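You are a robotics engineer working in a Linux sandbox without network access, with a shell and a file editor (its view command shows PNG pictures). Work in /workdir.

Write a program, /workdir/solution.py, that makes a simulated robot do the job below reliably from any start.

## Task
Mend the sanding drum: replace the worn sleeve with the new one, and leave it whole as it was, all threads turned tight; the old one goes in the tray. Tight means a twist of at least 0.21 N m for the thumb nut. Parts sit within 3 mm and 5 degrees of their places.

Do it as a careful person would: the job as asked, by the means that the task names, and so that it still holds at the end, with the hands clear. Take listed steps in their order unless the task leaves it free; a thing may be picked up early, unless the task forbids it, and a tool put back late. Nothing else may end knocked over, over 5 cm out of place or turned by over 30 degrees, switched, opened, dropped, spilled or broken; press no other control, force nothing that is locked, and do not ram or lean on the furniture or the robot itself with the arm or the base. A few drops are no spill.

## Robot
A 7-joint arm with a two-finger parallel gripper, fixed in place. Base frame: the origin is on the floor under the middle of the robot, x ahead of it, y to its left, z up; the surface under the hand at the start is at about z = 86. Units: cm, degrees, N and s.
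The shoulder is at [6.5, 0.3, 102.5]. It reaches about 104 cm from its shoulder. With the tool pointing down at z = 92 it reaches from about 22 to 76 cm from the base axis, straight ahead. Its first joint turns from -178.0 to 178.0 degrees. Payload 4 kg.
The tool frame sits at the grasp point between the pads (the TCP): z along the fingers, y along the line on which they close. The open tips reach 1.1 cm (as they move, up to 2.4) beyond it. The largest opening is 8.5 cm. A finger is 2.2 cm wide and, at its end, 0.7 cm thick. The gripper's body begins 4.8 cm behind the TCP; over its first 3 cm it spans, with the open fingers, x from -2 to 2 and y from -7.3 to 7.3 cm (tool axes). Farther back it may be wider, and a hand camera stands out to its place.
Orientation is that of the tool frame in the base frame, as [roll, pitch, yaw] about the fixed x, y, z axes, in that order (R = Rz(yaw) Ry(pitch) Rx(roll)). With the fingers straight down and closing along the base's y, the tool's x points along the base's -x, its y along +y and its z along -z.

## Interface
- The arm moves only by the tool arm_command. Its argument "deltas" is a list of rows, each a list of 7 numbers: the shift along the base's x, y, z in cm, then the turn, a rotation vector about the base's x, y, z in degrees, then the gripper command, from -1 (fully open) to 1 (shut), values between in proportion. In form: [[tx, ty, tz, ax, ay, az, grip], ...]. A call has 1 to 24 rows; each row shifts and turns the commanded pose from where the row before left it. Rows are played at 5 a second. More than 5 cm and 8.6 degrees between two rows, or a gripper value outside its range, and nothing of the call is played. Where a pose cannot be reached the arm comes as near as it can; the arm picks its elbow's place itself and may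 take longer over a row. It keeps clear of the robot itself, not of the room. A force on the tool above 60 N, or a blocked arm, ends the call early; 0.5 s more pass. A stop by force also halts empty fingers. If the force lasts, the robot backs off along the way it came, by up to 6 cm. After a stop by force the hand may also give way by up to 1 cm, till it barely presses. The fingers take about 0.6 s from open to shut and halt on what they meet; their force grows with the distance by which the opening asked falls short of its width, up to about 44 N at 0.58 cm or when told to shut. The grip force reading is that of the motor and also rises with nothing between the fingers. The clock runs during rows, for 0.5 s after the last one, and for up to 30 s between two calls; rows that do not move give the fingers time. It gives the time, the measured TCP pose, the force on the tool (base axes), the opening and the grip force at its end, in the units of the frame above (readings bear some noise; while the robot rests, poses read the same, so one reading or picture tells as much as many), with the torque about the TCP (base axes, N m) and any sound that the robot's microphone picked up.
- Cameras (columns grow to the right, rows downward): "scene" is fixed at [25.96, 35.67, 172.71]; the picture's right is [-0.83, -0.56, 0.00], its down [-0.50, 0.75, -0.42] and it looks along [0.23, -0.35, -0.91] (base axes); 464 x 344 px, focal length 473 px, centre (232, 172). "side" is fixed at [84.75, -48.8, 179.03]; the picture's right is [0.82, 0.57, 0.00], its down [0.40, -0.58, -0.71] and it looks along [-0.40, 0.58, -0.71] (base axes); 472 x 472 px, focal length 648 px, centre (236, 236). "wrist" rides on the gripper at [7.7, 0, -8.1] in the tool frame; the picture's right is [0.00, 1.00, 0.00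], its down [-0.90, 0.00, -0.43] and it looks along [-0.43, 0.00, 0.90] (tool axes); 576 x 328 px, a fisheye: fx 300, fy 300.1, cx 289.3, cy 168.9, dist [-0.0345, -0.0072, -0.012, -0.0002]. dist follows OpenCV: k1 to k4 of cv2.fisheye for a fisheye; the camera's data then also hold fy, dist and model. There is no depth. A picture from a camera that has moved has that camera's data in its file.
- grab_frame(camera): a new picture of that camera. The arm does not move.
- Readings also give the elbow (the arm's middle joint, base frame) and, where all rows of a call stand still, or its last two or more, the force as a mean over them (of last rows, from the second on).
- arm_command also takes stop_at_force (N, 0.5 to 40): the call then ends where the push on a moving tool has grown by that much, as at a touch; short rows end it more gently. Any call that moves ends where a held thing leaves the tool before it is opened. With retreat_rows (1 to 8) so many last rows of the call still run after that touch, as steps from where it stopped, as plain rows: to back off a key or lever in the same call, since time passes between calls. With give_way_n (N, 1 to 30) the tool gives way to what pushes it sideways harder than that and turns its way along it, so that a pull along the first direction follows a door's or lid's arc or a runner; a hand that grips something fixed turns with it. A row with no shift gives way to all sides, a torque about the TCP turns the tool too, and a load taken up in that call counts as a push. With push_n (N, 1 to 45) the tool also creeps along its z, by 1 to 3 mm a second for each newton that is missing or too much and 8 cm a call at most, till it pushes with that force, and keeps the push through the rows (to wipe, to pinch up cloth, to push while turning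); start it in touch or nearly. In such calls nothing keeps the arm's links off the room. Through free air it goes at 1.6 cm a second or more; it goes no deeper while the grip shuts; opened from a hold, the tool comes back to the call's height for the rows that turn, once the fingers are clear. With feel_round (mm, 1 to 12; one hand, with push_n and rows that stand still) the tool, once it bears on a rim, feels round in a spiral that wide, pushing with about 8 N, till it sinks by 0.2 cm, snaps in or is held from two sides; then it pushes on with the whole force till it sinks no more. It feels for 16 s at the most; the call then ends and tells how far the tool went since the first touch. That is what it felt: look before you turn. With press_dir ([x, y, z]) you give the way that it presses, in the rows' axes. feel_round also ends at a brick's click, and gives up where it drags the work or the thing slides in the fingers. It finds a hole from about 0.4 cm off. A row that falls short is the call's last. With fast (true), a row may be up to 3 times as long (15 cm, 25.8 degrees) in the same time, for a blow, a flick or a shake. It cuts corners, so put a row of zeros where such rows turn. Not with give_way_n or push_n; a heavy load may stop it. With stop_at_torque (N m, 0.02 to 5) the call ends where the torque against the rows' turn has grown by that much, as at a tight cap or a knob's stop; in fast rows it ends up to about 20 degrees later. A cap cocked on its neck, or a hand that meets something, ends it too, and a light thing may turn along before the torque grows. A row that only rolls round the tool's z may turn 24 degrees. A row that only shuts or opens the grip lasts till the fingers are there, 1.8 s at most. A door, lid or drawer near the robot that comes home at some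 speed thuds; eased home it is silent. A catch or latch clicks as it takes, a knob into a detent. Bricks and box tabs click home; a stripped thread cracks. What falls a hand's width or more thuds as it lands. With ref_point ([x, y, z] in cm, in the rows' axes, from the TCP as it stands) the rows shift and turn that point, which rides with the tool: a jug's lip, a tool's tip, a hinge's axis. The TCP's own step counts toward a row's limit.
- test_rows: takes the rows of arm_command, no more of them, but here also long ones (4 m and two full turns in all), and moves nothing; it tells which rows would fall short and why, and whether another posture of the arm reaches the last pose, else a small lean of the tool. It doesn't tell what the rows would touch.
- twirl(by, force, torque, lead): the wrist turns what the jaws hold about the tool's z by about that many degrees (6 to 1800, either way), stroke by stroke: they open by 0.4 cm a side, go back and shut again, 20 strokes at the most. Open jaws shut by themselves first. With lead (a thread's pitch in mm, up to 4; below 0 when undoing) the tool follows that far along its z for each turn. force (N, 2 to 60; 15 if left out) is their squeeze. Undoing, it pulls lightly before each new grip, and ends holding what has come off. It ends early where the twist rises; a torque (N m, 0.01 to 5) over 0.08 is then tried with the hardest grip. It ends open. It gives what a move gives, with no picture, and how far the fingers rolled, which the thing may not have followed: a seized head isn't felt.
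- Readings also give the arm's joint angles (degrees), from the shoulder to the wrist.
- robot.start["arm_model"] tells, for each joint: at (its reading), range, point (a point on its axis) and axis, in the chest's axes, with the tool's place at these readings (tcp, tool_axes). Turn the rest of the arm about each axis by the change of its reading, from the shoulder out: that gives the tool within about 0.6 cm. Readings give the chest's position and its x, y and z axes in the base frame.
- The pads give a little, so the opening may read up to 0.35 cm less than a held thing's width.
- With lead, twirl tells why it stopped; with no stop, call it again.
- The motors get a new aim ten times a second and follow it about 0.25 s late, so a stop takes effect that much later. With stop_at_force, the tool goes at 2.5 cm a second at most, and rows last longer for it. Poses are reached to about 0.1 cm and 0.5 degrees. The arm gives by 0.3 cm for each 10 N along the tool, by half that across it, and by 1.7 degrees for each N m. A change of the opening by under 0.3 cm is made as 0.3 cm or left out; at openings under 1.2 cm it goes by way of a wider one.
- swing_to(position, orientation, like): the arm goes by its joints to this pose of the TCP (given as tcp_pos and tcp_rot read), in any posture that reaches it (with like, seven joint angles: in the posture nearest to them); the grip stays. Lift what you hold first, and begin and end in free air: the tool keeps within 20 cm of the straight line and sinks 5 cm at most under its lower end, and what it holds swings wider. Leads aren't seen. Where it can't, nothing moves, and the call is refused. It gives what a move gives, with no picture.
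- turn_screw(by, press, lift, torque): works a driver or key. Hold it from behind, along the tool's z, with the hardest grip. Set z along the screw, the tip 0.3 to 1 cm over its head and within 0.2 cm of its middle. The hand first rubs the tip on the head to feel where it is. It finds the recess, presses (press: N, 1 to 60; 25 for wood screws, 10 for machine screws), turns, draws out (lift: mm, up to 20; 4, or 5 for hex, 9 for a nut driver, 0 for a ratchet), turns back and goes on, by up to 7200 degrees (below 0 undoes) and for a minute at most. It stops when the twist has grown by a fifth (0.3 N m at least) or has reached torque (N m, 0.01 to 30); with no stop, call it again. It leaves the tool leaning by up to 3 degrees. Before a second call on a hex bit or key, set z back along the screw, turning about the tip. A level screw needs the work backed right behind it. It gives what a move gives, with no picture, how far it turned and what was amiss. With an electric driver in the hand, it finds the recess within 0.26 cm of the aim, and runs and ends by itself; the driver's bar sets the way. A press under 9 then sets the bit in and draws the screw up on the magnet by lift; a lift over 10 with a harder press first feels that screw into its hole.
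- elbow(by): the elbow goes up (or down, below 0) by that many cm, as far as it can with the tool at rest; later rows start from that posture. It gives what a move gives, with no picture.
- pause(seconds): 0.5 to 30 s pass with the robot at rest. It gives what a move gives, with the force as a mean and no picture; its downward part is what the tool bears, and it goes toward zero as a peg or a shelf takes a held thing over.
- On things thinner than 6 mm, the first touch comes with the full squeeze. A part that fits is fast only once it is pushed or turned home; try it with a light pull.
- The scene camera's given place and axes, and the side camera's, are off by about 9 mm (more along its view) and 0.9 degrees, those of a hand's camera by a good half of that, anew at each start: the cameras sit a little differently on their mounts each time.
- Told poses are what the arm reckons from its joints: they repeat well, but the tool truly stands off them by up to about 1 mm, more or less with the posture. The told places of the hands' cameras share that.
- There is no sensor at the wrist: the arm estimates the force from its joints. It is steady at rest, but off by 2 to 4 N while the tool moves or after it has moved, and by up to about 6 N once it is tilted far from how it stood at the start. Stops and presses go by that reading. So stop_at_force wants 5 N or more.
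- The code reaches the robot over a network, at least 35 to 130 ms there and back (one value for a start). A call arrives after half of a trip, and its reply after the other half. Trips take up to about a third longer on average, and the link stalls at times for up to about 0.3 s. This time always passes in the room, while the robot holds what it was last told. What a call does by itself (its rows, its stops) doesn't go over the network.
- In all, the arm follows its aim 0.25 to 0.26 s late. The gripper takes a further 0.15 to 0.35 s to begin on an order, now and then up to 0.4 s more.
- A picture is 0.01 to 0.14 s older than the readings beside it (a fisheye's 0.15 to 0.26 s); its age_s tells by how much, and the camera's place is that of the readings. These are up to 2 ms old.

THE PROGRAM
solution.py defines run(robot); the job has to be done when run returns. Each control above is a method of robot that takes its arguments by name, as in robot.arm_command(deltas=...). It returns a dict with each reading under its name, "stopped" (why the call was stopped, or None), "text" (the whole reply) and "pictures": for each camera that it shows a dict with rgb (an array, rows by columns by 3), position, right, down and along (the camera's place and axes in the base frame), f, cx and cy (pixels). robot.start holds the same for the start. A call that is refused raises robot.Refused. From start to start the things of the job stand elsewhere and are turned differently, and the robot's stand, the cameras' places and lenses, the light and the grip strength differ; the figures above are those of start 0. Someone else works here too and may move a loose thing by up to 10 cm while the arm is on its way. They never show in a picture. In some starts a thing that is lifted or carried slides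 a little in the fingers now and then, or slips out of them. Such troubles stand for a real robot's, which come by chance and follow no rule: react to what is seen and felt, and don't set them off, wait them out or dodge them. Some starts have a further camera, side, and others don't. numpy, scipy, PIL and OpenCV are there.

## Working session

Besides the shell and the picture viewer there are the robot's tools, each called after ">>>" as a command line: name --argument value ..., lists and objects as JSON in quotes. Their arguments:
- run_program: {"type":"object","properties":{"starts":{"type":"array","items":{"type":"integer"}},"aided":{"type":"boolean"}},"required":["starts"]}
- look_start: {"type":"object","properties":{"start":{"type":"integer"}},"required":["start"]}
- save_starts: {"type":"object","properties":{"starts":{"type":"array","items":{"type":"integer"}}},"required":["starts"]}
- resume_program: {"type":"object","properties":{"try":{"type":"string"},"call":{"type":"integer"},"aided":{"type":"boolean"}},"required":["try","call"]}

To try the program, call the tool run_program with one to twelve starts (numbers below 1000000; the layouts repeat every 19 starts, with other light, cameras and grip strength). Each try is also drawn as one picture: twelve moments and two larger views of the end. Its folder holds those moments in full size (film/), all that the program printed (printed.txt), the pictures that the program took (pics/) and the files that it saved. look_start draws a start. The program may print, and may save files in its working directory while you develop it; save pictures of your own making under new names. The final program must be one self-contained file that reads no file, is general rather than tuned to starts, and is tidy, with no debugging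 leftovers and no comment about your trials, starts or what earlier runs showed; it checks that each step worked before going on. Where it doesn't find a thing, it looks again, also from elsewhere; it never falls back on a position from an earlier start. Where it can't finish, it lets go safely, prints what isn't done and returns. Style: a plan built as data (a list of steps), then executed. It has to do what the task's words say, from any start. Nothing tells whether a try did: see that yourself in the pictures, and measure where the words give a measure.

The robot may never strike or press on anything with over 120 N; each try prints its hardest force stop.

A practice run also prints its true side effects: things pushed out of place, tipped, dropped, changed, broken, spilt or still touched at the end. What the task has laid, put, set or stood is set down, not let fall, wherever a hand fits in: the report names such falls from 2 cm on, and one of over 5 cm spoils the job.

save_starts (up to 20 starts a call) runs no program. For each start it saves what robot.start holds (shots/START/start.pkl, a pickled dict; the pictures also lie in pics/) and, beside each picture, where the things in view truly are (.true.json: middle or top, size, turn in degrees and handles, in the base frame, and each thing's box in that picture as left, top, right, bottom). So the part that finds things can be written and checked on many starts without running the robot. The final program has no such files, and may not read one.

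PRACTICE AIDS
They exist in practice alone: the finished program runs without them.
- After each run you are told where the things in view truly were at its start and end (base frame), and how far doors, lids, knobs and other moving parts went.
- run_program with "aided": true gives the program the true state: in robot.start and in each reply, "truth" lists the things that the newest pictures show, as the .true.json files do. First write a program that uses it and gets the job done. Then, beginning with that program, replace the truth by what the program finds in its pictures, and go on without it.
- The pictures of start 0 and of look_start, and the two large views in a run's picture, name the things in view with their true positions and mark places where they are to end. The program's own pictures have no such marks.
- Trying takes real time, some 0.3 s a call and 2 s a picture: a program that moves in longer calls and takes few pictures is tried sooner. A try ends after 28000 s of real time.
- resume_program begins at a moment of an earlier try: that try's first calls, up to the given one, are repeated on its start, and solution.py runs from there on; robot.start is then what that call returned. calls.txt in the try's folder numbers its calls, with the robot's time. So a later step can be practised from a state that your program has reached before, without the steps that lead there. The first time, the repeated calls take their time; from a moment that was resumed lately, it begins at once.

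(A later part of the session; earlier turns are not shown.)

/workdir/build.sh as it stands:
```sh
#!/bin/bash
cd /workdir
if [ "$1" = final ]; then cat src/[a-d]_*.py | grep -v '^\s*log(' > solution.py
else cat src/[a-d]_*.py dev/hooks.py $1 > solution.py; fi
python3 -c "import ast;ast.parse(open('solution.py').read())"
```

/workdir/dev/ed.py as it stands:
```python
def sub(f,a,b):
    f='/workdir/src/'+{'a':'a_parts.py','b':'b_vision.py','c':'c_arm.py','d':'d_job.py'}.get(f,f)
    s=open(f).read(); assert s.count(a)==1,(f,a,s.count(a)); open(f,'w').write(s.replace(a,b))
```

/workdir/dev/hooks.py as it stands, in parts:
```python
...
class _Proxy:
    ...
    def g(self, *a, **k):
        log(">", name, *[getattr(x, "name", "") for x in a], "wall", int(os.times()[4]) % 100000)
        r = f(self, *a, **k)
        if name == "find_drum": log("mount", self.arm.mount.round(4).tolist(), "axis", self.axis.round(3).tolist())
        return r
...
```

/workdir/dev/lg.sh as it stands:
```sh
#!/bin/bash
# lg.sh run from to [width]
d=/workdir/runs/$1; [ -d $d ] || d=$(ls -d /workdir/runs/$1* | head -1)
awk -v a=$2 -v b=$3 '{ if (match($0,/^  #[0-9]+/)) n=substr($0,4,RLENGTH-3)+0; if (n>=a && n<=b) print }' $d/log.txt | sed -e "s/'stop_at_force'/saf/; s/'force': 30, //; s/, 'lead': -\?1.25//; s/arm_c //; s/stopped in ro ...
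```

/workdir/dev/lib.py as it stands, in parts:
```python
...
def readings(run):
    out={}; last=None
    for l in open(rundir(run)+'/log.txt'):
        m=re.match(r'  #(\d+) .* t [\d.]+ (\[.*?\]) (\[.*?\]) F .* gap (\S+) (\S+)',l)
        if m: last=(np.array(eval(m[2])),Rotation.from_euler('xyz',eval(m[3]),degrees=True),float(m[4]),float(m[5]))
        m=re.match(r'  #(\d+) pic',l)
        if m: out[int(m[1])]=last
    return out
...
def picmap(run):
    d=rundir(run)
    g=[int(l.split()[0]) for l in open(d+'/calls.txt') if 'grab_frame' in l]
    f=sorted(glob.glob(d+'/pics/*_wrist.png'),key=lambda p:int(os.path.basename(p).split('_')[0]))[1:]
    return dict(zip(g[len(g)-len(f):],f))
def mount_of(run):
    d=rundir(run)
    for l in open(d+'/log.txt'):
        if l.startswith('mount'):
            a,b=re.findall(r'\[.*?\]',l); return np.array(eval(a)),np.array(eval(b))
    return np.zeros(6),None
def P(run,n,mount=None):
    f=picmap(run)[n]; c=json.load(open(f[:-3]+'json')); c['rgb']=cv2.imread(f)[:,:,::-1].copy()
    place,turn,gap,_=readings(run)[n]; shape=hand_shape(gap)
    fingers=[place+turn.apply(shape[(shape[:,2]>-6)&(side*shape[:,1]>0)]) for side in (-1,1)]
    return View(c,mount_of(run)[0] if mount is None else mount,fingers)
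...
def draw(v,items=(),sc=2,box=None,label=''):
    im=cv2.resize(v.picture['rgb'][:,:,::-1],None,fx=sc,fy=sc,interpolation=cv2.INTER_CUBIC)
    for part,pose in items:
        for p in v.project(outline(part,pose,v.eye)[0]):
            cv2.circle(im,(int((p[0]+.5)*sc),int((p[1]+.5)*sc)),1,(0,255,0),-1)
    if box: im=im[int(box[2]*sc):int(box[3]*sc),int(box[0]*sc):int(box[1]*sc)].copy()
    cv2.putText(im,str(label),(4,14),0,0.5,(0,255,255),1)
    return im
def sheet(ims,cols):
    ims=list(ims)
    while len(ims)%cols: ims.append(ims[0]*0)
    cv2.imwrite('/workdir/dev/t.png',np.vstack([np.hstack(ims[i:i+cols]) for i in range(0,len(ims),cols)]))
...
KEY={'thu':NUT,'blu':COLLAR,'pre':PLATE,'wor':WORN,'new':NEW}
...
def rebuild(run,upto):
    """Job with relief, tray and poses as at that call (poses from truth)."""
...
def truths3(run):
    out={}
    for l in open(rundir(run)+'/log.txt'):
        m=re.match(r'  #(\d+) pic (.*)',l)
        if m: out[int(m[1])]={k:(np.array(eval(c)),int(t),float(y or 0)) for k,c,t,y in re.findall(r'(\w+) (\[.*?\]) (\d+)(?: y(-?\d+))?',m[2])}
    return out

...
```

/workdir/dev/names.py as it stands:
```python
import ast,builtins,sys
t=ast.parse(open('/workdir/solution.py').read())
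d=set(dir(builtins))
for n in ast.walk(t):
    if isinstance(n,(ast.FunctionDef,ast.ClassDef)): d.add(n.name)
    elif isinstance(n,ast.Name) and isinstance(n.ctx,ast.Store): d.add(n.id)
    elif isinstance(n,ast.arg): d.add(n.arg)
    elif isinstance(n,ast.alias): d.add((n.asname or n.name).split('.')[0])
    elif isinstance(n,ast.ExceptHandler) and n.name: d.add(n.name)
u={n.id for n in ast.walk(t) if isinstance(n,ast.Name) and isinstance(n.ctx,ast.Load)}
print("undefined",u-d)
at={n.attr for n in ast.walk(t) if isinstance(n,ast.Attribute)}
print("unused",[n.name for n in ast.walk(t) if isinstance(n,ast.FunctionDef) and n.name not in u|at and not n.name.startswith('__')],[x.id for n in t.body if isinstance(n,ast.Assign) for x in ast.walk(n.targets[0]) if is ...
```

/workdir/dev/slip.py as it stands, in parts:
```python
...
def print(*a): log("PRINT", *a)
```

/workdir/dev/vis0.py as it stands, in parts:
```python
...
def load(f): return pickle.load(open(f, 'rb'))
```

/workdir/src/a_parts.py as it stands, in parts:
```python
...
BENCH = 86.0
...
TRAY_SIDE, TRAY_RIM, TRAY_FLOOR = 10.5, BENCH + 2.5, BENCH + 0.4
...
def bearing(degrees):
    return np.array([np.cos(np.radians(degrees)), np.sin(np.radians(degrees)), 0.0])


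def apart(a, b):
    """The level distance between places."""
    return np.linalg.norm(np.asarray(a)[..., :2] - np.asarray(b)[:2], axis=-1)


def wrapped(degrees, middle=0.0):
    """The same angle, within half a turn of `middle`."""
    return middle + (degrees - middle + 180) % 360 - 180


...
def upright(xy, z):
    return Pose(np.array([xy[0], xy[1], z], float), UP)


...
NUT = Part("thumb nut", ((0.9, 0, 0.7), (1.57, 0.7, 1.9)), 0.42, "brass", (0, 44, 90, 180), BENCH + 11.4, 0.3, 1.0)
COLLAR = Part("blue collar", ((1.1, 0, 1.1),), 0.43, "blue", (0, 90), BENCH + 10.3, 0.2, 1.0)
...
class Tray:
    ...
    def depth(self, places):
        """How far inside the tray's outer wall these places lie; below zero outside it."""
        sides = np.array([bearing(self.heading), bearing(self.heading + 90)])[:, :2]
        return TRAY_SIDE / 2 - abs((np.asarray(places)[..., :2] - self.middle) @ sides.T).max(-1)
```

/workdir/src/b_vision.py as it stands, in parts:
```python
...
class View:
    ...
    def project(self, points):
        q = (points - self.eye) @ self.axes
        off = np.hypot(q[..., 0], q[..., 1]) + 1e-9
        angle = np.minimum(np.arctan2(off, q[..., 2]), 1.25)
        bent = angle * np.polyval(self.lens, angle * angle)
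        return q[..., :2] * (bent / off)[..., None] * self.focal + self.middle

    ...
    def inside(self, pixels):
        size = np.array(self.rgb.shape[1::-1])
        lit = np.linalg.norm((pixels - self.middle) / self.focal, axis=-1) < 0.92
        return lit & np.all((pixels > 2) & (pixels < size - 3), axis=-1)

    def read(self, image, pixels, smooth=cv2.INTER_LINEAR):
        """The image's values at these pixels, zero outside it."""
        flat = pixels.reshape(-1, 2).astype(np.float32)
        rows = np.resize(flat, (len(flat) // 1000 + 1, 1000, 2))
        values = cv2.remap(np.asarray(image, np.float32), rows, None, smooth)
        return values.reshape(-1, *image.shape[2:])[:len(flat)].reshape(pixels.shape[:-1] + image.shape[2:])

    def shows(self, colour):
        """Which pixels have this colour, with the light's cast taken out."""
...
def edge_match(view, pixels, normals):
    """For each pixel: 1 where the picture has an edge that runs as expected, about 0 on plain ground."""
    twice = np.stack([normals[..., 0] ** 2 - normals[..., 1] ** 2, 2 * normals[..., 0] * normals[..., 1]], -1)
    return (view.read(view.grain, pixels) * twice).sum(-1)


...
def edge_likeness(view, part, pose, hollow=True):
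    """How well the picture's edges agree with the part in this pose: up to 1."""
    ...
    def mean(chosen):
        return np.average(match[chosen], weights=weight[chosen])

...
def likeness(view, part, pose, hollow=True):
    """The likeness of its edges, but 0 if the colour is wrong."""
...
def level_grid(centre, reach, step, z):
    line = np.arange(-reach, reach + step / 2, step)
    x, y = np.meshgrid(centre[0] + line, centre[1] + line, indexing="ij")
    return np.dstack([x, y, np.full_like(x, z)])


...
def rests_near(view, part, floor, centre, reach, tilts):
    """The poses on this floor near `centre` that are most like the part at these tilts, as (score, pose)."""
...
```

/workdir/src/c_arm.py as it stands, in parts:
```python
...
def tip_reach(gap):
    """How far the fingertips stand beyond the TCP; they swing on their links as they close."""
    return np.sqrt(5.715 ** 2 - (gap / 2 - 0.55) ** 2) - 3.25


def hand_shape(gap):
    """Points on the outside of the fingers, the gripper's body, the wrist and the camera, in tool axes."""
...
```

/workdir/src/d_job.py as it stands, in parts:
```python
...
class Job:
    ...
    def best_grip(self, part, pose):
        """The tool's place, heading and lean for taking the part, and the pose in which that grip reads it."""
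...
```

```bash
cd /workdir && cp -r src old/src_before_fixes && dev/lg.sh 034_start66 150 196 190 | cut -c1-190
```

```text
  #150  t 323.4 [43.51, 12.11, 88.89] [-180.0, 0.0, 78.7] F [3.1, 5.7, -0.6] Tz 0.63 gap 2.44 40.3 j3/7 -31.9 43.0 el 140.22 
  #151 pic new [58.9, 13.2, 88.5] 0 pre [52.4, 3.0, 95.6] 0 blu [43.7, 11.9, 87.0] 1 thu [54.4, 24.3, 86.9] 0 y72 wor [52.4, 3.0, 92.5] 0
  #152  t 325.0 [43.42, 12.11, 90.05] [-179.1, -0.3, 78.6] F [0.8, 6.2, -4.0] Tz 0.46 gap 2.47 39.7 j3/7 -32.7 44.6 el 140.5 
  #153 pic new [58.9, 13.2, 88.5] 0 pre [52.4, 3.0, 95.6] 0 blu [43.6, 11.9, 88.1] 3 thu [54.4, 24.3, 86.9] 0 y72 wor [52.4, 3.0, 92.5] 0
hold blue collar SLID 0.0 [ 0.    0.02 -0.  ] free 0.44 [ 0.38  0.07 -0.09] -1.75 foot [43.42 12.15 87.65]
> set_down  wall 21081
spot [47.32 24.14 86.  ] 75.28 -1.75 -1.75
  #154  t 328.2 [43.39, 11.79, 105.4] [-179.7, 0.3, 77.4] F [0.5, -0.9, -1.7] Tz 0.09 gap 2.31 39.8 j3/7 -35.1 50.8 el 143.19 
  #155  t 330.2 [47.32, 24.19, 105.26] [-179.9, 1.9, 75.5] F [-0.3, 0.2, -0.2] Tz -0.02 gap 2.31 39.7 j3/7 -35.5 31.2 el 139.59 
  #156 {saf: 12} t 335.6 [47.35, 24.17, 93.49] [-179.9, 1.9, 75.5] F [1.1, 1.5, 0.9] Tz 0.05 gap 2.31 40.2 j3/7 -33.0 27.6 el 137.6 
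  #157 {saf: 12} t 337.2 [47.31, 24.17, 91.99] [-179.9, 1.9, 75.5] F [1.2, 0.0, -1.0] Tz 0.09 gap 2.31 39.6 j3/7 -32.5 26.9 el 137.2 
  #158 pic new [58.9, 13.2, 88.5] 0 pre [52.4, 3.0, 95.6] 0 blu [47.5, 23.9, 90.0] 2 thu [54.4, 24.3, 86.9] 0 y72 wor [52.4, 2.9, 92.5] 0
hold blue collar steady 0.72 [0.01 0.06 0.  ] free 0.74 [-0.13  0.07  0.14] 1.54 foot [47.37 24.1  89.59]
  #159  t 338.7 [47.31, 24.16, 91.98] [-179.9, 1.9, 75.5] F [1.2, -0.1, -1.1] Tz 0.09 gap 2.31 40.0 j3/7 -32.5 26.9 el 137.2 
  #160 {saf: 6} t 340.8 [47.25, 24.17, 90.83] [179.9, 1.9, 75.4] F [0.3, 0.7, 1.1] Tz -0.1 gap 2.31 39.9 j3/7 -32.0 26.2 el 137.01 row 8: FORCE
  #161 {saf: 6} t 342.1 [47.22, 24.18, 90.78] [179.5, 1.9, 75.3] F [1.1, 1.1, 1.2] Tz -0.11 gap 2.31 40.0 j3/7 -31.8 25.7 el 137.08 row 4: FORCE
PRINT take off the blue collar: the blue collar did not come to rest
> set_aside blue collar wall 21117
  #162 pic new [58.9, 13.2, 88.5] 0 pre [52.4, 3.0, 95.6] 0 blu [47.4, 24.0, 88.8] 2 thu [54.4, 24.3, 87.0] 1 y71 wor [52.4, 2.9, 92.5] 0
hold blue collar steady 0.73 [ 0.08 -0.02  0.  ] free 0.78 [-0.11 -0.    0.21] 1.52 foot [47.31 24.19 88.38]
> set_down  wall 21120
spot [47.32 24.14 86.  ] 45.28 -1.47 -1.47
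  #163  t 343.6 [47.27, 24.12, 94.02] [-179.8, 1.7, 75.3] F [1.7, 1.0, -1.4] Tz -0.03 gap 2.31 39.5 j3/7 -32.9 27.9 el 137.8 row 2: the held thing left the tool; the commanded pose is now th
PRINT take off the blue collar: the arm did not arrive (row 2: the held thing left the tool; the commanded pose is now the measured one)
> set_aside blue collar wall 21124
  #164 pic new [58.9, 13.2, 88.5] 0 pre [52.4, 3.0, 95.6] 0 blu [47.4, 23.9, 92.0] 1 thu [54.4, 24.3, 86.9] 0 y71 wor [52.4, 2.9, 92.5] 0
hold blue collar steady 0.72 [-0.07  0.01 -0.  ] free 0.76 [-0.25  0.02  0.19] 1.76 foot [47.33 24.08 91.62]
> set_down  wall 21127
spot [48.82 30.14 86.  ] 50.13 -1.47 -1.47
  #165  t 346.6 [47.25, 24.1, 105.19] [-179.8, 1.7, 75.4] F [0.1, 1.6, -0.5] Tz 0.02 gap 2.31 39.2 j3/7 -34.2 31.8 el 139.7 
  #166  t 348.6 [48.78, 30.22, 105.21] [-179.8, 1.5, 50.4] F [1.2, 0.8, -1.5] Tz 0.17 gap 2.31 40.1 j3/7 -27.4 5.0 el 137.6 
  #167 {saf: 12} t 353.9 [48.77, 30.19, 93.43] [-179.8, 1.5, 50.4] F [2.9, -0.1, -1.5] Tz -0.01 gap 2.31 39.4 j3/7 -25.7 2.5 el 135.8 
  #168 {saf: 12} t 355.5 [48.76, 30.17, 91.99] [-179.8, 1.5, 50.4] F [0.3, -0.5, 1.0] Tz -0.05 gap 2.31 39.8 j3/7 -25.4 2.2 el 135.5 
  #169 pic new [58.9, 13.2, 88.5] 0 pre [52.4, 3.0, 95.6] 0 blu [48.9, 29.9, 90.0] 1 thu [54.4, 24.3, 86.9] 0 y71 wor [52.4, 2.9, 92.5] 0
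hold blue collar steady 0.69 [-0.  0.  0.] free 0.7 [-0.1   0.    0.11] 0.41 foot [48.8  30.12 89.59]
  #170  t 357.0 [48.76, 30.18, 91.99] [-179.8, 1.5, 50.4] F [0.3, -0.5, 1.0] Tz -0.05 gap 2.31 40.5 j3/7 -25.4 2.2 el 135.5 
  #171 {saf: 6} t 359.1 [48.75, 30.26, 90.83] [179.7, 1.4, 50.2] F [-0.7, 1.1, 2.9] Tz -0.05 gap 2.31 39.1 j3/7 -26.1 0.6 el 135.09 row 8: FORCE
  #172 {saf: 6} t 360.6 [48.84, 30.18, 90.73] [179.3, 1.6, 50.1] F [3.4, -0.4, 1.5] Tz -0.14 gap 2.31 39.8 j3/7 -25.7 0.3 el 135.02 row 4: FORCE
PRINT take off the blue collar: the blue collar did not come to rest
> set_aside blue collar wall 21165
  #173 pic new [58.9, 13.2, 88.5] 0 pre [52.4, 3.0, 95.6] 0 blu [48.9, 29.9, 88.7] 2 thu [54.4, 24.3, 87.0] 2 y71 wor [52.4, 2.9, 92.5] 0
hold blue collar steady 0.67 [ 0.01 -0.02 -0.  ] free 0.73 [-0.15 -0.02  0.17] 1.37 foot [48.9  30.12 88.33]
> set_down  wall 21168
spot [48.82 30.14 86.  ] 20.13 -1.47 -1.47
  #174  t 362.2 [48.7, 30.19, 94.32] [-180.0, 1.5, 50.3] F [0.9, -0.9, -1.9] Tz -0.07 gap 2.31 39.9 j3/7 -26.7 2.0 el 136.01 row 3: the held thing left the tool; the commanded pose is now th
PRINT take off the blue collar: the arm did not arrive (row 3: the held thing left the tool; the commanded pose is now the measured one)
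> set_aside blue collar wall 21173
  #175 pic new [58.9, 13.2, 88.5] 0 pre [52.4, 3.0, 95.6] 0 blu [48.8, 30.0, 92.4] 1 thu [54.4, 24.3, 86.9] 0 y71 wor [52.4, 2.9, 92.5] 0
hold blue collar steady 0.71 [-0.01  0.01  0.  ] free 0.74 [-0.13  0.01  0.13] 1.15 foot [48.74 30.14 91.92]
> set_down  wall 21175
spot [47.32 24.14 86.  ] -14.72 -1.47 -1.47
  #176  t 365.2 [48.65, 30.2, 105.24] [-180.0, 1.5, 50.3] F [2.6, -1.0, -1.0] Tz -0.03 gap 2.31 39.6 j3/7 -27.1 4.7 el 137.71 
  #177  t 366.8 [48.25, 28.01, 105.34] [175.0, 4.6, 26.3] F [1.7, 0.9, -0.2] Tz -0.02 gap 2.31 39.9 j3/7 -20.2 -17.0 el 137.7 
  #178  t 368.0 [48.06, 27.18, 105.25] [175.0, 4.6, 26.3] F [1.2, -0.5, -0.9] Tz 0.03 gap 3.12 0.1 j3/7 -20.2 -16.4 el 138.1 heard: thud
  #179  t 369.6 [48.06, 27.19, 105.25] [175.0, 4.6, 26.3] F [1.2, -0.3, -1.0] Tz 0.02 gap 1.2 0.1 j3/7 -20.2 -16.4 el 138.1 
DROP blue collar [-4.26 24.05 19.25]
PRINT take off the blue collar: the arm did not arrive (the held thing left the tool)
> set_aside blue collar wall 21188
  #180  t 372.5 [37.8, 2.21, 113.46] [179.8, -25.1, 4.2] F [2.8, 0.2, -1.3] Tz -0.07 gap 1.2 0.2 j3/7 -3.0 2.6 el 142.59 
  #181 pic new [58.9, 13.2, 88.5] 0 pre [52.4, 3.0, 95.6] 0 blu [46.3, 24.5, 87.3] 14 thu [55.1, 23.9, 86.9] 0 y57 wor [52.4, 2.9, 92.5] 0
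> locate blue collar wall 21194
  #182  t 374.5 [37.81, 2.22, 113.47] [179.8, -25.1, 4.2] F [2.7, 0.2, -1.3] Tz -0.07 gap 3.8 0.1 j3/7 -3.0 2.5 el 142.6 
  #183  t 377.3 [45.01, 25.05, 107.37] [179.9, -25.1, 32.5] F [2.9, 0.2, -0.4] Tz -0.06 gap 3.8 0.1 j3/7 -21.5 -3.3 el 144.41 
  #184 pic new [58.9, 13.2, 88.5] 0 pre [52.4, 3.0, 95.6] 0 blu [46.3, 24.5, 87.3] 14 thu [55.1, 23.9, 86.9] 0 y57 wor [52.4, 2.9, 92.5] 0
sight blue collar 22 0.87 (array([46.15, 24.63, 86.95]), 0, 0)
  #185  t 382.1 [46.02, 24.63, 105.33] [179.9, 0.1, 106.4] F [1.0, 0.2, -1.0] Tz 0.0 gap 3.8 0.2 j3/7 -32.6 63.2 el 140.6 
  #186 {saf: 12} t 387.3 [46.02, 24.68, 95.0] [179.9, 0.0, 106.3] F [-1.3, -0.7, 0.7] Tz -0.02 gap 3.8 0.1 j3/7 -30.9 60.1 el 139.01 
  #187 pic new [58.9, 13.2, 88.5] 0 pre [52.4, 3.0, 95.6] 0 blu [46.3, 24.5, 87.3] 14 thu [55.1, 23.9, 86.9] 0 y57 wor [52.4, 2.9, 92.5] 0
sight blue collar 1.5 0.89 (array([46.18, 24.45, 86.95]), 0, 0)
> pick_up blue collar  wall 21218
grip [46.18 24.45 89.04] 106.31 0 0.0
  #188  t 389.1 [46.01, 24.49, 95.01] [179.9, 0.0, 106.3] F [3.9, 0.3, -1.3] Tz -0.01 gap 3.8 0.1 j3/7 -31.0 60.3 el 139.09 
  #189 {saf: 8} t 393.2 [46.1, 24.48, 89.56] [179.4, 0.0, 106.3] F [-0.5, -0.9, 1.7] Tz 0.22 gap 3.8 0.0 j3/7 -29.2 58.0 el 137.71 row 17: FORCE
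  #190 {saf: 8} t 394.8 [46.29, 24.56, 89.46] [178.8, -0.1, 106.1] F [1.3, -0.3, 7.5] Tz -0.05 gap 3.87 1.0 j3/7 -29.1 57.7 el 137.71 
PRINT take off the blue collar: the fingers do not get round the blue collar
  #191  t 397.5 [46.11, 24.48, 105.21] [179.4, 0.0, 106.3] F [0.4, 0.3, 0.2] Tz -0.16 gap 3.8 0.0 j3/7 -32.3 63.5 el 140.71 
PRINT Not done: take off the blue collar; take off the pressure plate; put the worn sleeve in the tray; put on the new sleeve; put back the pressure plate; put back the blue collar; start th
```

```bash
cd /workdir/dev && dev=1; cd /workdir && dev/lg.sh 034_start66 140 150 190 | cut -c1-170; cd dev && cat > t50.py <<'E'
from lib import *
job=rebuild('034_start66',143)
print(job.tray, job.poses[COLLAR])
pose=upright([43.39,11.73],TRAY_FLOOR); job.poses[COLLAR]=pose
print(job.tray.depth(pose.foot))
print(job.best_grip(COLLAR,pose)[:3])
# all places along the wall and corner
t=job.tray
for a,b in [(3.9,0),(3.9,2),(3.9,3.9),(3.5,3.5),(3.0,3.9),(0,3.9),(-3.9,0),(-3.9,-3.9),(3.3,0)]:
    xy=t.middle+(a*bearing(t.heading)+b*bearing(t.heading+90))[:2]
    pose=upright(xy,TRAY_FLOOR); job.poses[COLLAR]=pose
    pl,h,l,_=job.best_grip(COLLAR,pose)
    d=pl[:2]-t.middle
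    print((a,b),'rel heading',round(wrapped(h-t.heading)),'lean',l,'place',round(d@bearing(t.heading)[:2],2),round(d@bearing(t.heading+90)[:2],2),
      'finger depth',[round(float(t.depth(pl+s*1.9*bearing(h+90))),2) for s in (-1,1)])
E
python3 t50.py
python3 - <<'E'
from ed import sub
sub('d','''        shape = hand_shape(gap)
        tips, camera''','''        closing = np.vstack([hand_shape(narrower) for narrower in np.linspace(part.width, gap, 3)[:-1]])
        shape = np.vstack([hand_shape(gap), closing[closing[:, 2] > -1]])
        tips, camera''')
E
python3 t50.py
```

```text
  #140  t 294.3 [47.06, 11.34, 107.2] [-179.7, -24.7, 15.5] F [-0.7, 1.5, -0.3] Tz -0.15 gap 3.8 0.0 j3/7 -28.7 1.3 el 144.59 
  #141 pic new [58.9, 13.2, 88.5] 0 pre [52.4, 3.0, 95.6] 0 blu [43.5, 11.6, 86.9] 0 thu [54.4, 24.3, 86.9] 0 y72 wor [52.4, 3.0, 92.5] 0
sight blue collar 22 0.91 (array([43.46, 11.77, 86.95]), 0, 0)
  #142  t 298.2 [43.29, 11.02, 105.05] [-179.9, 0.3, 62.5] F [-0.1, -1.0, 0.1] Tz -0.06 gap 3.8 0.0 j3/7 -32.4 37.9 el 143.3 
  #143 {saf: 12} t 303.4 [43.28, 11.03, 94.76] [-179.9, 0.3, 62.5] F [0.7, 0.9, -1.6] Tz 0.13 gap 3.8 0.0 j3/7 -32.5 32.9 el 142.0 
  #144 pic new [58.9, 13.2, 88.5] 0 pre [52.4, 3.0, 95.6] 0 blu [43.5, 11.6, 86.9] 0 thu [54.4, 24.3, 86.9] 0 y72 wor [52.4, 3.0, 92.5] 0
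sight blue collar 1.5 0.92 (array([43.39, 11.73, 86.95]), 0, 0)
> pick_up blue collar  wall 21048
grip [43.39 11.73 89.04] 77.41 0 0.0
  #145  t 306.2 [43.24, 11.01, 104.99] [-179.9, 0.3, 62.5] F [2.4, -0.9, -0.3] Tz 0.0 gap 3.8 0.0 j3/7 -33.6 37.5 el 143.3 
  #146  t 307.8 [43.42, 11.72, 105.22] [180.0, 0.3, 77.2] F [0.9, -0.3, -0.4] Tz -0.21 gap 3.8 0.0 j3/7 -36.3 50.2 el 143.2 
  #147 {saf: 12} t 313.0 [43.44, 11.75, 94.92] [-179.9, 0.3, 77.1] F [0.4, 0.4, 0.2] Tz 0.01 gap 3.8 0.1 j3/7 -34.1 45.8 el 141.78 
  #148 {saf: 8} t 317.2 [43.42, 11.74, 88.86] [-179.9, 0.3, 77.1] F [0.3, 0.9, 0.1] Tz -0.05 gap 3.8 0.0 j3/7 -31.3 41.9 el 140.3 
  #149 pic new [58.9, 13.2, 88.5] 0 pre [52.4, 3.0, 95.6] 0 blu [43.5, 11.6, 86.9] 0 thu [54.4, 24.3, 86.9] 0 y72 wor [52.4, 3.0, 92.5] 0
  #150  t 323.4 [43.51, 12.11, 88.89] [-180.0, 0.0, 78.7] F [3.1, 5.7, -0.6] Tz 0.63 gap 2.44 40.3 j3/7 -31.9 43.0 el 140.22 
Tray(middle=array([47.29, 12.86]), heading=85.48600769042969) Pose(foot=array([43.5 , 11.6 , 86.35]), axis=array([0., 0., 1.]))
1.4529232331985966
[array([43.39, 11.73, 89.04]), np.float64(92.40374539949816), 0]
(3.9, 0) rel heading 86 lean 0 place 3.9 -0.0 finger depth [-0.55, 3.25]
(3.9, 2) rel heading 88 lean 0 place 3.9 2.0 finger depth [-0.55, 3.17]
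(3.9, 3.9) rel heading 149 lean 16 place 4.31 3.65 finger depth [-0.04, 1.92]
(3.5, 3.5) rel heading -32 lean 8 place 3.29 3.63 finger depth [2.96, 0.01]
(3.0, 3.9) rel heading -2 lean 0 place 3.0 3.9 finger depth [2.33, -0.55]
(0, 3.9) rel heading -6 lean 0 place -0.0 3.9 finger depth [3.24, -0.54]
(-3.9, 0) rel heading 2 lean 8 place -3.54 0.01 finger depth [1.77, 1.65]
(-3.9, -3.9) rel heading 165 lean 32 place -2.43 -4.28 finger depth [2.81, -0.87]
(3.3, 0) rel heading -4 lean 0 place 2.7 0.04 finger depth [2.69, 2.41]
Tray(middle=array([47.29, 12.86]), heading=85.48600769042969) Pose(foot=array([43.5 , 11.6 , 86.35]), axis=array([0., 0., 1.]))
1.4529232331985966
[array([44.08, 11.58, 89.28]), np.float64(167.40374539949815), 24]
(3.9, 0) rel heading 11 lean 32 place 3.0 -0.18 finger depth [1.88, 2.63]
(3.9, 2) rel heading 88 lean 8 place 3.89 1.76 finger depth [-0.54, 3.26]
(3.9, 3.9) rel heading -31 lean 0 place 3.9 3.9 finger depth [2.33, -0.28]
(3.5, 3.5) rel heading -17 lean 8 place 3.27 3.57 finger depth [2.53, -0.14]
(3.0, 3.9) rel heading -2 lean 0 place 3.0 3.9 finger depth [2.33, -0.55]
(0, 3.9) rel heading -96 lean 16 place -0.01 3.78 finger depth [1.27, 1.67]
(-3.9, 0) rel heading 2 lean 8 place -3.54 0.01 finger depth [1.77, 1.65]
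(-3.9, -3.9) rel heading 165 lean 32 place -3.01 -4.13 finger depth [2.72, -0.72]
(3.3, 0) rel heading -4 lean 0 place 2.7 0.04 finger depth [2.69, 2.41]
```

```bash
cd /workdir/dev && python3 - <<'E'
from ed import sub
sub('d','''        closing = np.vstack([hand_shape(narrower) for narrower in np.linspace(part.width, gap, 3)[:-1]])
        shape = np.vstack([hand_shape(gap), closing[closing[:, 2] > -1]])
        tips, camera''','''        shape = hand_shape(gap)
        tips, camera''')
sub('d','''            points = place + shape @ turn.T
            room, margin''','''            points = place + shape @ turn.T
            pads = place + np.outer([-gap / 2, gap / 2], turn[:, 1])
            if points[:, 2].min() < TRAY_RIM - 0.5 and np.prod(self.tray.depth(pads) - 0.1) < 0:
                continue  # the fingers would stand astride the tray's wall
            room, margin''')
sub('d','''(fallen or abs(arm.gap - width) < 0.35):''','''(fallen or -0.35 < arm.gap - width < 0.22):''')
E
python3 t50.py
cat > t51.py <<'E'
from lib import *
import itertools
# how full the tray's outline is, over many pictures
def cands(view, centre, reach):
    step = 0.15
    grid = level_grid(centre, reach + TRAY_SIDE, step, TRAY_RIM - 0.3)
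    pixels = view.project(grid)
    yellow = (view.read(view.shows("yellow"), pixels) > 0.5) & view.inside(pixels)
    patches, count = ndimage.label(ndimage.binary_opening(ndimage.binary_closing(yellow, iterations=1)))
    for label in np.flatnonzero(np.bincount(patches.ravel())[1:] * step ** 2 > 25) + 1:
        cells = np.argwhere(patches == label).astype(np.float32)
        middle, sides, heading = cv2.minAreaRect(cells)
        filled = cv2.contourArea(cv2.convexHull(cells)) / (sides[0] * sides[1])
        if np.all(abs(np.array(sides) * step - TRAY_SIDE - 0.3) < 1.2):
            yield filled, grid[0, 0, :2] + np.array(middle) * step, heading, np.array(sides)*step
for s in range(60,72):
    run=f'034_start{s}'; good=[]; low=[]
    for n in picmap(run):
        if n<20: continue
        v=P(run,n)
        if abs(v.axes[2,2])>0.99 and v.eye[2]>112:
            for f,m,h,sd in cands(v,v.eye[:2],24):
                (good if f>0.88 else low).append((n,f,m,h,sd))
    ref=np.median([g[2] for g in good],axis=0); rh=good[0][3]
    print(run,len(good),'maxdev',max(apart(g[2],ref) for g in good).round(2),[(n,round(f,2),round(float(apart(m,ref)),1),round((h-rh+45)%90-45)) for n,f,m,h,sd in low])
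E
python3 t51.py
```

```text
Tray(middle=array([47.29, 12.86]), heading=85.48600769042969) Pose(foot=array([43.5 , 11.6 , 86.35]), axis=array([0., 0., 1.]))
1.4529232331985966
[array([44.08, 11.58, 89.28]), np.float64(167.40374539949815), 24]
(3.9, 0) rel heading 11 lean 32 place 3.0 -0.18 finger depth [1.88, 2.63]
(3.9, 2) rel heading 58 lean 24 place 3.52 1.4 finger depth [0.12, 2.83]
(3.9, 3.9) rel heading -136 lean 32 place 5.0 4.95 finger depth [-1.07, -1.06]
(3.5, 3.5) rel heading -32 lean 0 place 3.5 3.5 finger depth [2.75, 0.14]
(3.0, 3.9) rel heading 148 lean 24 place 3.6 3.52 finger depth [0.12, 2.67]
(0, 3.9) rel heading -96 lean 16 place -0.01 3.78 finger depth [1.27, 1.67]
(-3.9, 0) rel heading 2 lean 8 place -3.54 0.01 finger depth [1.77, 1.65]
(-3.9, -3.9) rel heading -150 lean 32 place -3.11 -3.43 finger depth [1.18, 0.18]
(3.3, 0) rel heading -4 lean 0 place 2.7 0.04 finger depth [2.69, 2.41]
034_start60 15 maxdev 0.13 []
034_start61 55 maxdev 0.5 [(126, 0.7, 0.1, 1), (136, 0.84, 0.3, -1), (138, 0.73, 0.4, 1), (140, 0.83, 0.2, 1), (167, 0.7, 0.2, 1), (177, 0.84, 0.2, 0), (179, 0.73, 0.4, 1), (181, 0.84, 0.2, 1), (208, 0.7, 0.3, 0), (218, 0.84, 0.2, 0), (220, 0.74, 0.4, 0), (222, 0.84, 0.2, 2), (249, 0.71, 0.4, 1), (259, 0.83, 0.2, 0), (261, 0.73, 0.4, 1), (263, 0.87, 0.2, 1), (290, 0.7, 0.5, 0), (300, 0.82, 0.3, 0), (302, 0.74, 0.5, 0), (304, 0.87, 0.2, 1), (331, 0.7, 0.5, 0), (341, 0.83, 0.1, -1), (343, 0.75, 0.5, 0), (384, 0.73, 0.3, 0), (394, 0.83, 0.3, -1), (396, 0.7, 0.5, 0), (398, 0.83, 0.2, 1)]
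034_start62 15 maxdev 0.3 [(94, 0.65, 0.2, 0), (531, 0.65, 0.3, 1)]
034_start63 10 maxdev 0.16 [(118, 0.65, 0.4, 0)]
034_start64 8 maxdev 0.63 []
034_start65 12 maxdev 0.51 []
034_start66 9 maxdev 12.63 []
034_start67 12 maxdev 0.08 [(24, 0.7, 2.1, 23), (28, 0.77, 0.1, -1)]
034_start68 19 maxdev 0.3 []
034_start69 10 maxdev 0.39 []
034_start70 10 maxdev 0.12 [(29, 0.82, 0.2, 1)]
034_start71 16 maxdev 0.39 [(125, 0.82, 0.0, 0), (211, 0.84, 0.1, 0), (213, 0.8, 0.1, 1), (217, 0.85, 0.0, 0), (219, 0.84, 0.1, 1), (223, 0.77, 0.4, 6), (227, 0.85, 0.0, 0), (229, 0.84, 0.1, 0), (241, 0.81, 0.0, 0), (243, 0.85, 0.0, 0), (247, 0.82, 0.0, 0), (251, 0.83, 0.0, 0), (255, 0.84, 0.4, 2), (259, 0.88, 0.0, 0), (261, 0.83, 0.2, 0), (273, 0.86, 0.0, 0), (278, 0.79, 0.1, 1)]
```

```bash
cd /workdir/dev && python3 - <<'E'
from ed import sub
sub('d','''            pads = place + np.outer([-gap / 2, gap / 2], turn[:, 1])
            if points[:, 2].min() < TRAY_RIM - 0.5 and np.prod(self.tray.depth(pads) - 0.1) < 0:
                continue  # the fingers would stand astride the tray's wall
''','''            jaws = place + tip_reach(gap) * turn[:, 2] + np.outer([-gap / 2, 0, gap / 2], turn[:, 1])
            if jaws[1, 2] < TRAY_RIM - 0.5 and len(set(self.tray.depth(jaws) > 0.1)) > 1:
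                continue  # the fingers would stand astride the tray's wall
''')
sub('b','filled > 0.88','filled > 0.8')
E
python3 t50.py
cat > t52.py <<'E'
from lib import *
run='034_start68'; T=truths3(run); ims=[]
for n in (112,118,130):
    v=P(run,n); c,t,y=T[n]['thu']; print(n,c,t,y)
    f=rests_near(v,NUT,BENCH,c,1.5,NUT.rests)
    for s,p in sorted(f,key=lambda f:-f[0])[:4]:
        sil=None
        print('   ',round(s,2),NUT.middle(p),round(p.tilt),round(np.degrees(np.arctan2(*p.axis[1::-1]))),'edge',round(edge_likeness(v,NUT,p),2),'like',round(likeness(v,NUT,p),2))
    px=v.project(np.array(c)); b=[max(px[0]-50,0),max(px[0]-50,0)+100,max(px[1]-50,0),max(px[1]-50,0)+100]; b=[int(x) for x in b]
    best=max(f,key=lambda f:f[0])[1]
    ims.append(draw(v,[(NUT,best)],4,b,n))
    m=cv2.resize((v.shows('brass')*255).astype(np.uint8),None,fx=4,fy=4,interpolation=0)[b[2]*4:b[3]*4,b[0]*4:b[1]*4]
    ims.append(np.dstack([m]*3))
ims=[cv2.resize(i,(400,400)) for i in ims]
sheet(ims[::2]+ims[1::2],3)
E
python3 t52.py
```

```text
Tray(middle=array([47.29, 12.86]), heading=85.48600769042969) Pose(foot=array([43.5 , 11.6 , 86.35]), axis=array([0., 0., 1.]))
1.4529232331985966
[array([44.08, 11.58, 89.28]), np.float64(167.40374539949815), 24]
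(3.9, 0) rel heading 11 lean 32 place 3.0 -0.18 finger depth [1.88, 2.63]
(3.9, 2) rel heading -17 lean 0 place 3.9 2.0 finger depth [1.92, 0.78]
(3.9, 3.9) rel heading -136 lean 32 place 4.56 4.54 finger depth [-0.66, -0.63]
(3.5, 3.5) rel heading -32 lean 8 place 3.29 3.63 finger depth [2.96, 0.01]
(3.0, 3.9) rel heading -32 lean 24 place 2.91 3.96 finger depth [2.9, -0.31]
(0, 3.9) rel heading -96 lean 16 place -0.01 3.78 finger depth [1.27, 1.67]
(-3.9, 0) rel heading 2 lean 8 place -3.54 0.01 finger depth [1.77, 1.65]
(-3.9, -3.9) rel heading -135 lean 32 place -2.83 -2.82 finger depth [1.06, 1.1]
(3.3, 0) rel heading -4 lean 0 place 2.7 0.04 finger depth [2.69, 2.41]
112 [70.6 -8.  87.6] 90 -71.0
    0.32 [70.52 -7.9  87.57] 90 -164 edge 0.36 like 0.36
    0.32 [70.52 -7.9  87.57] 90 -164 edge 0.36 like 0.36
    0.12 [70.6  -7.66 87.31] 44 -32 edge 0.28 like 0.28
    0.11 [70.63 -7.7  87.31] 44 -32 edge 0.28 like 0.28
118 [70.6 -8.  87.6] 90 -71.0
    0.34 [70.55 -7.85 87.57] 90 -161 edge 0.38 like 0.38
    0.34 [70.55 -7.85 87.57] 90 -161 edge 0.38 like 0.38
    0.21 [70.33 -7.75 87.31] 44 -92 edge 0.33 like 0.33
    0.2 [69.95 -7.83 87.31] 44 -57 edge 0.33 like 0.33
130 [70.6 -8.  87.6] 90 -71.0
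    0.47 [70.87 -8.17 86.95] 0 0 edge 0.47 like 0.47
    0.43 [70.55 -7.87 87.57] 90 -161 edge 0.47 like 0.47
    0.43 [70.55 -7.87 87.57] 90 -161 edge 0.47 like 0.47
    0.42 [70.3  -7.77 87.31] 44 -27 edge 0.52 like 0.52
```

View /workdir/dev/t.png

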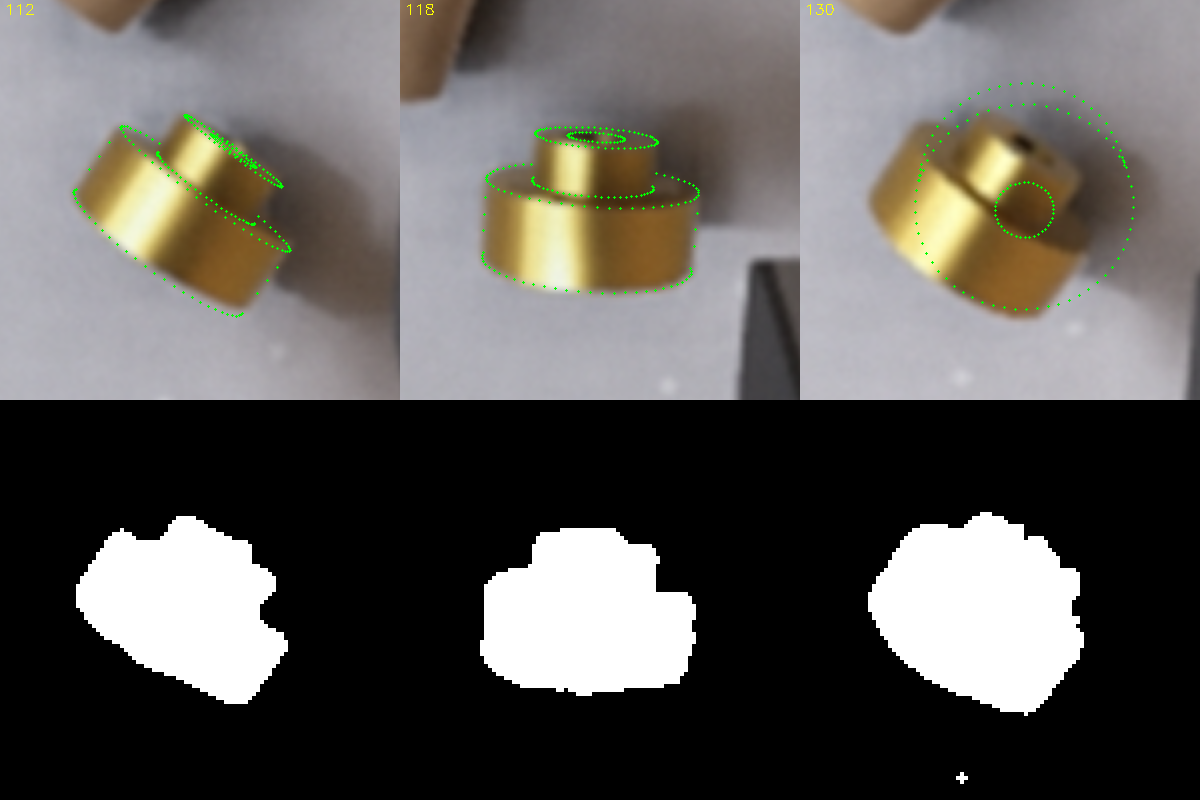

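```bash
cd /workdir/dev && cat bench.py && cat t40.py | head -60
```

```text
from lib import *
from multiprocessing import Pool
def cases():
    out=[]
    for d in sorted(glob.glob('/workdir/runs/01[789]_*')+glob.glob('/workdir/runs/02[4-9]_*')):
        run=d.split('/')[-1]
        try: T=truths3(run); R=readings(run); pm=picmap(run)
        except Exception: continue
        if mount_of(run)[1] is None: continue
        seen={}
        for n in pm:
            if n not in R or R[n][3]>2: continue
            for k,(c,t,y) in T.get(n,{}).items():
                if 20<t<165 and 86<c[2]<89.6:
                    v=None; near=R[n][0][2]<100 and apart(R[n][0],c)<4; far=R[n][0][2]>104 and apart(R[n][0],c)<16
                    key=(k,tuple(c.round()),near)
                    if (near or far) and key not in seen:
                        seen[key]=1; out.append((run,n,k,c,t,near))
    return out
def one(a):
    run,n,k,c,t,near=a; part=KEY[k]; v=P(run,n)
    if not v.inside(v.project(c)) or v.read(v.open,v.project(c)[None])[0]<.5: return None
    low=c[2]-part.middle(part.resting(c,0,t))[2]; floor=TRAY_FLOOR if 86.25<low<86.8 else BENCH
    t0=time.time(); xy=c+[.4,-.3,0] if near else c+[4,3,0]; reach=1.5 if near else 22
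    f=rests_near(v,part,floor,xy,reach,part.rests)
    if not likeliest(f,.72): f+=propped_near(v,part,xy,reach)
    f=[x for x in f if apart(part.middle(x[1]),mount_of(run)[1])>3]
    s,p=max(f,key=lambda f:f[0]) if f else (0,None)
    ok=p is not None and apart(part.middle(p),c)<(.5 if near else 1.2) and min(abs(p.tilt-t),abs(180-p.tilt-t) if part.plain else 99)<15
    return round(float(s),2),bool(ok),time.time()-t0
if __name__=='__main__':
    if not os.path.exists('cases.pkl'): pickle.dump(cases(),open('cases.pkl','wb'))
    C=[c for c in pickle.load(open('cases.pkl','rb')) if len(sys.argv)<2 or c[2] in sys.argv[1:]]
    R=Pool(2).map(one,C)
    for k in KEY:
        for near in (True,False):
            r=[(c,x) for c,x in zip(C,R) if x and c[2]==k and c[5]==near]
            if r: print(k,'near' if near else 'far',len(r),'good',sum(x[1] and x[0]>.45 for c,x in r),'mean %.2f'%np.mean([x[0] for c,x in r]),'t %.1f'%np.mean([x[2] for c,x in r]),'bad:',[f"{c[0][:3]}_{c[0][9:]}:{c[1]}({c[4]}) {x[0]}{'' if x[1] else '!'}" for c,x in r if not(x[1] and x[0]>.45)][:7])
from lib import *
run='032_start118'; job=rebuildF(run,250,(52.4,-2)); m=job.arm.mount; print(m,job.axis,job.tray)
v=PF(run,250,m); s=spot(v,COLLAR,BENCH,v.eye,22); print(s); job.poses[COLLAR]=s[1]
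job.poses[NUT]=spot(v,NUT,BENCH,v.eye,22)[1]; print(job.poses[NUT])
h=job.heights(without=COLLAR)
try: print(job.best_grip(COLLAR,s[1]))
except Trouble as e: print(e)
c=s[1].foot
a=[hmap(job,x,c,reach=18,marks=[c]) for x in (h,job.wary(h),BENCH+10*job.relief.off_bench())]
im=draw(v,[(COLLAR,s[1])],sc=1); im=cv2.resize(im,(632,360))
top=np.hstack(a); cv2.imwrite("t.png",np.vstack([top,np.hstack([im,np.zeros((360,top.shape[1]-632,3),np.uint8)])]))
```

```bash
cd /workdir/dev && cp ../src/b_vision.py /tmp/b_before.py && timeout 280 python3 bench.py > /tmp/bench_a.txt; cat /tmp/bench_a.txt; python3 - <<'E'
from ed import sub
sub('b','''    match, weight = edge_match(view, pixels, normals), 1 - 0.75 * view.read(view.washed, pixels)
''','''    match, weight = edge_match(view, pixels, normals), 1 - 0.75 * view.read(view.washed, pixels)
    if not pose.stands:  # the points crowd where a rim is seen end on
        weight *= np.linalg.norm(view.project(points + 0.02 * along) - pixels, axis=1) ** 2
''')
E
python3 t52.py; timeout 280 python3 bench.py
```

```text
thu near 10 good 9 mean 0.65 t 2.7 bad: ['017_8:98(90) 0.45']
thu far 5 good 2 mean 0.56 t 8.3 bad: ['017_16:349(90) 0.47!', '017_8:92(90) 0.58!', '018_25:88(90) 0.16!']
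blu near 2 good 2 mean 0.61 t 1.7 bad: []
blu far 2 good 2 mean 0.59 t 3.9 bad: []
pre near 1 good 1 mean 0.78 t 2.0 bad: []
pre far 1 good 0 mean 0.81 t 7.4 bad: ['018_30:355(23) 0.81!']
wor near 7 good 7 mean 0.78 t 0.8 bad: []
wor far 7 good 5 mean 0.59 t 4.8 bad: ['027_47:209(90) 0.45!', '027_50:180(90) 0.58!']
112 [70.6 -8.  87.6] 90 -71.0
    0.39 [70.52 -7.9  87.57] 90 -164 edge 0.43 like 0.43
    0.38 [70.52 -7.9  87.57] 90 -164 edge 0.42 like 0.42
    0.21 [70.4  -7.94 87.57] 90 -74 edge 0.34 like 0.34
    0.21 [70.41 -7.94 87.57] 90 -74 edge 0.34 like 0.34
118 [70.6 -8.  87.6] 90 -71.0
    0.48 [70.55 -7.85 87.57] 90 -161 edge 0.52 like 0.52
    0.48 [70.55 -7.85 87.57] 90 -161 edge 0.52 like 0.52
    0.24 [69.95 -7.83 87.31] 44 -57 edge 0.36 like 0.36
    0.23 [70.46 -8.01 87.57] 90 -67 edge 0.34 like 0.34
130 [70.6 -8.  87.6] 90 -71.0
    0.5 [70.55 -7.87 87.57] 90 -161 edge 0.54 like 0.54
    0.5 [70.55 -7.87 87.57] 90 -161 edge 0.54 like 0.54
    0.47 [70.87 -8.17 86.95] 0 0 edge 0.47 like 0.47
    0.41 [70.3  -7.77 87.31] 44 -27 edge 0.51 like 0.51
thu near 10 good 8 mean 0.68 t 2.5 bad: ['017_16:346(90) 0.57!', '017_8:98(90) 0.45']
thu far 5 good 3 mean 0.58 t 8.3 bad: ['017_16:349(90) 0.48!', '018_25:88(90) 0.19!']
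blu near 2 good 2 mean 0.77 t 0.5 bad: []
blu far 2 good 2 mean 0.79 t 0.9 bad: []
pre near 1 good 1 mean 0.78 t 2.1 bad: []
pre far 1 good 0 mean 0.80 t 7.3 bad: ['018_30:355(23) 0.8!']
wor near 7 good 7 mean 0.83 t 0.6 bad: []
wor far 7 good 5 mean 0.64 t 4.1 bad: ['027_47:209(90) 0.45!', '027_50:180(90) 0.58!']
```

```bash
cd /workdir/dev && cat > t53.py <<'E'
from lib import *
from multiprocessing import Pool
import random
def cases():
    out=[]
    for d in sorted(glob.glob('/workdir/runs/034_*')+glob.glob('/workdir/runs/027_*')):
        run=d.split('/')[-1]
        try: T=truths3(run); R=readings(run); pm=picmap(run)
        except Exception: continue
        if mount_of(run)[1] is None: continue
        seen={}
        for n in pm:
            if n not in R or R[n][3]>2 or n<25: continue
            for k,(c,t,y) in T.get(n,{}).items():
                if 86<c[2]<89.6 and 92<R[n][0][2]<100 and apart(R[n][0],c)<3:
                    key=(k,tuple(c.round()))
                    if key not in seen:
                        seen[key]=1; out.append((run,n,k,c,t,True))
    return out
from bench import one
if __name__=='__main__':
    if not os.path.exists('cases2.pkl'): pickle.dump(cases(),open('cases2.pkl','wb'))
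    C=pickle.load(open('cases2.pkl','rb'))
    R=Pool(2).map(one,C)
    for k in KEY:
        for flat in (True,False):
            r=[(c,x) for c,x in zip(C,R) if x and c[2]==k and (c[4]<15 or c[4]>165)==flat]
            if r: print(k,'flat' if flat else 'lying',len(r),'good',sum(x[1] and x[0]>.45 for c,x in r),'mean %.2f'%np.mean([x[0] for c,x in r]),'bad:',[f"{c[0][:3]}_{c[0][9:]}:{c[1]}({c[4]}) {x[0]}{'' if x[1] else '!'}" for c,x in r if not(x[1] and x[0]>.45)][:7])
E
timeout 280 python3 t53.py; cp ../src/b_vision.py /tmp/b_after.py; cp /tmp/b_before.py ../src/b_vision.py; echo BEFORE; timeout 280 python3 t53.py; cp /tmp/b_after.py ../src/b_vision.py
```

```text
thu flat 35 good 34 mean 0.86 bad: ['027_44:394(180) 0.69!']
thu lying 6 good 5 mean 0.59 bad: ['034_68:112(90) 0.4']
blu flat 30 good 30 mean 0.89 bad: []
blu lying 4 good 4 mean 0.84 bad: []
pre flat 28 good 27 mean 0.76 bad: ['027_48:179(0) 0.82!']
pre lying 2 good 0 mean 0.69 bad: ['034_60:187(52) 0.59!', '034_60:326(162) 0.79!']
wor flat 7 good 7 mean 0.83 bad: []
wor lying 3 good 3 mean 0.83 bad: []
new flat 19 good 19 mean 0.93 bad: []
BEFORE
thu flat 35 good 34 mean 0.86 bad: ['027_44:394(180) 0.69!']
thu lying 6 good 5 mean 0.51 bad: ['034_68:112(90) 0.33']
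blu flat 30 good 30 mean 0.89 bad: []
blu lying 4 good 4 mean 0.61 bad: []
pre flat 28 good 27 mean 0.76 bad: ['027_48:179(0) 0.82!']
pre lying 2 good 0 mean 0.66 bad: ['034_60:187(52) 0.53!', '034_60:326(162) 0.78!']
wor flat 7 good 7 mean 0.83 bad: []
wor lying 3 good 3 mean 0.79 bad: []
new flat 19 good 19 mean 0.93 bad: []
```

```bash
cd /workdir && ./build.sh final && python3 dev/names.py; grep -n "log(\|open(\|truth" solution.py; awk 'length>120' solution.py | wc -l; wc -l solution.py; cp solution.py old/solution_035_final.py
```

```text
undefined set()
unused [] []
177:        self.log = np.log(smooth + 8)
0
1634 solution.py
```

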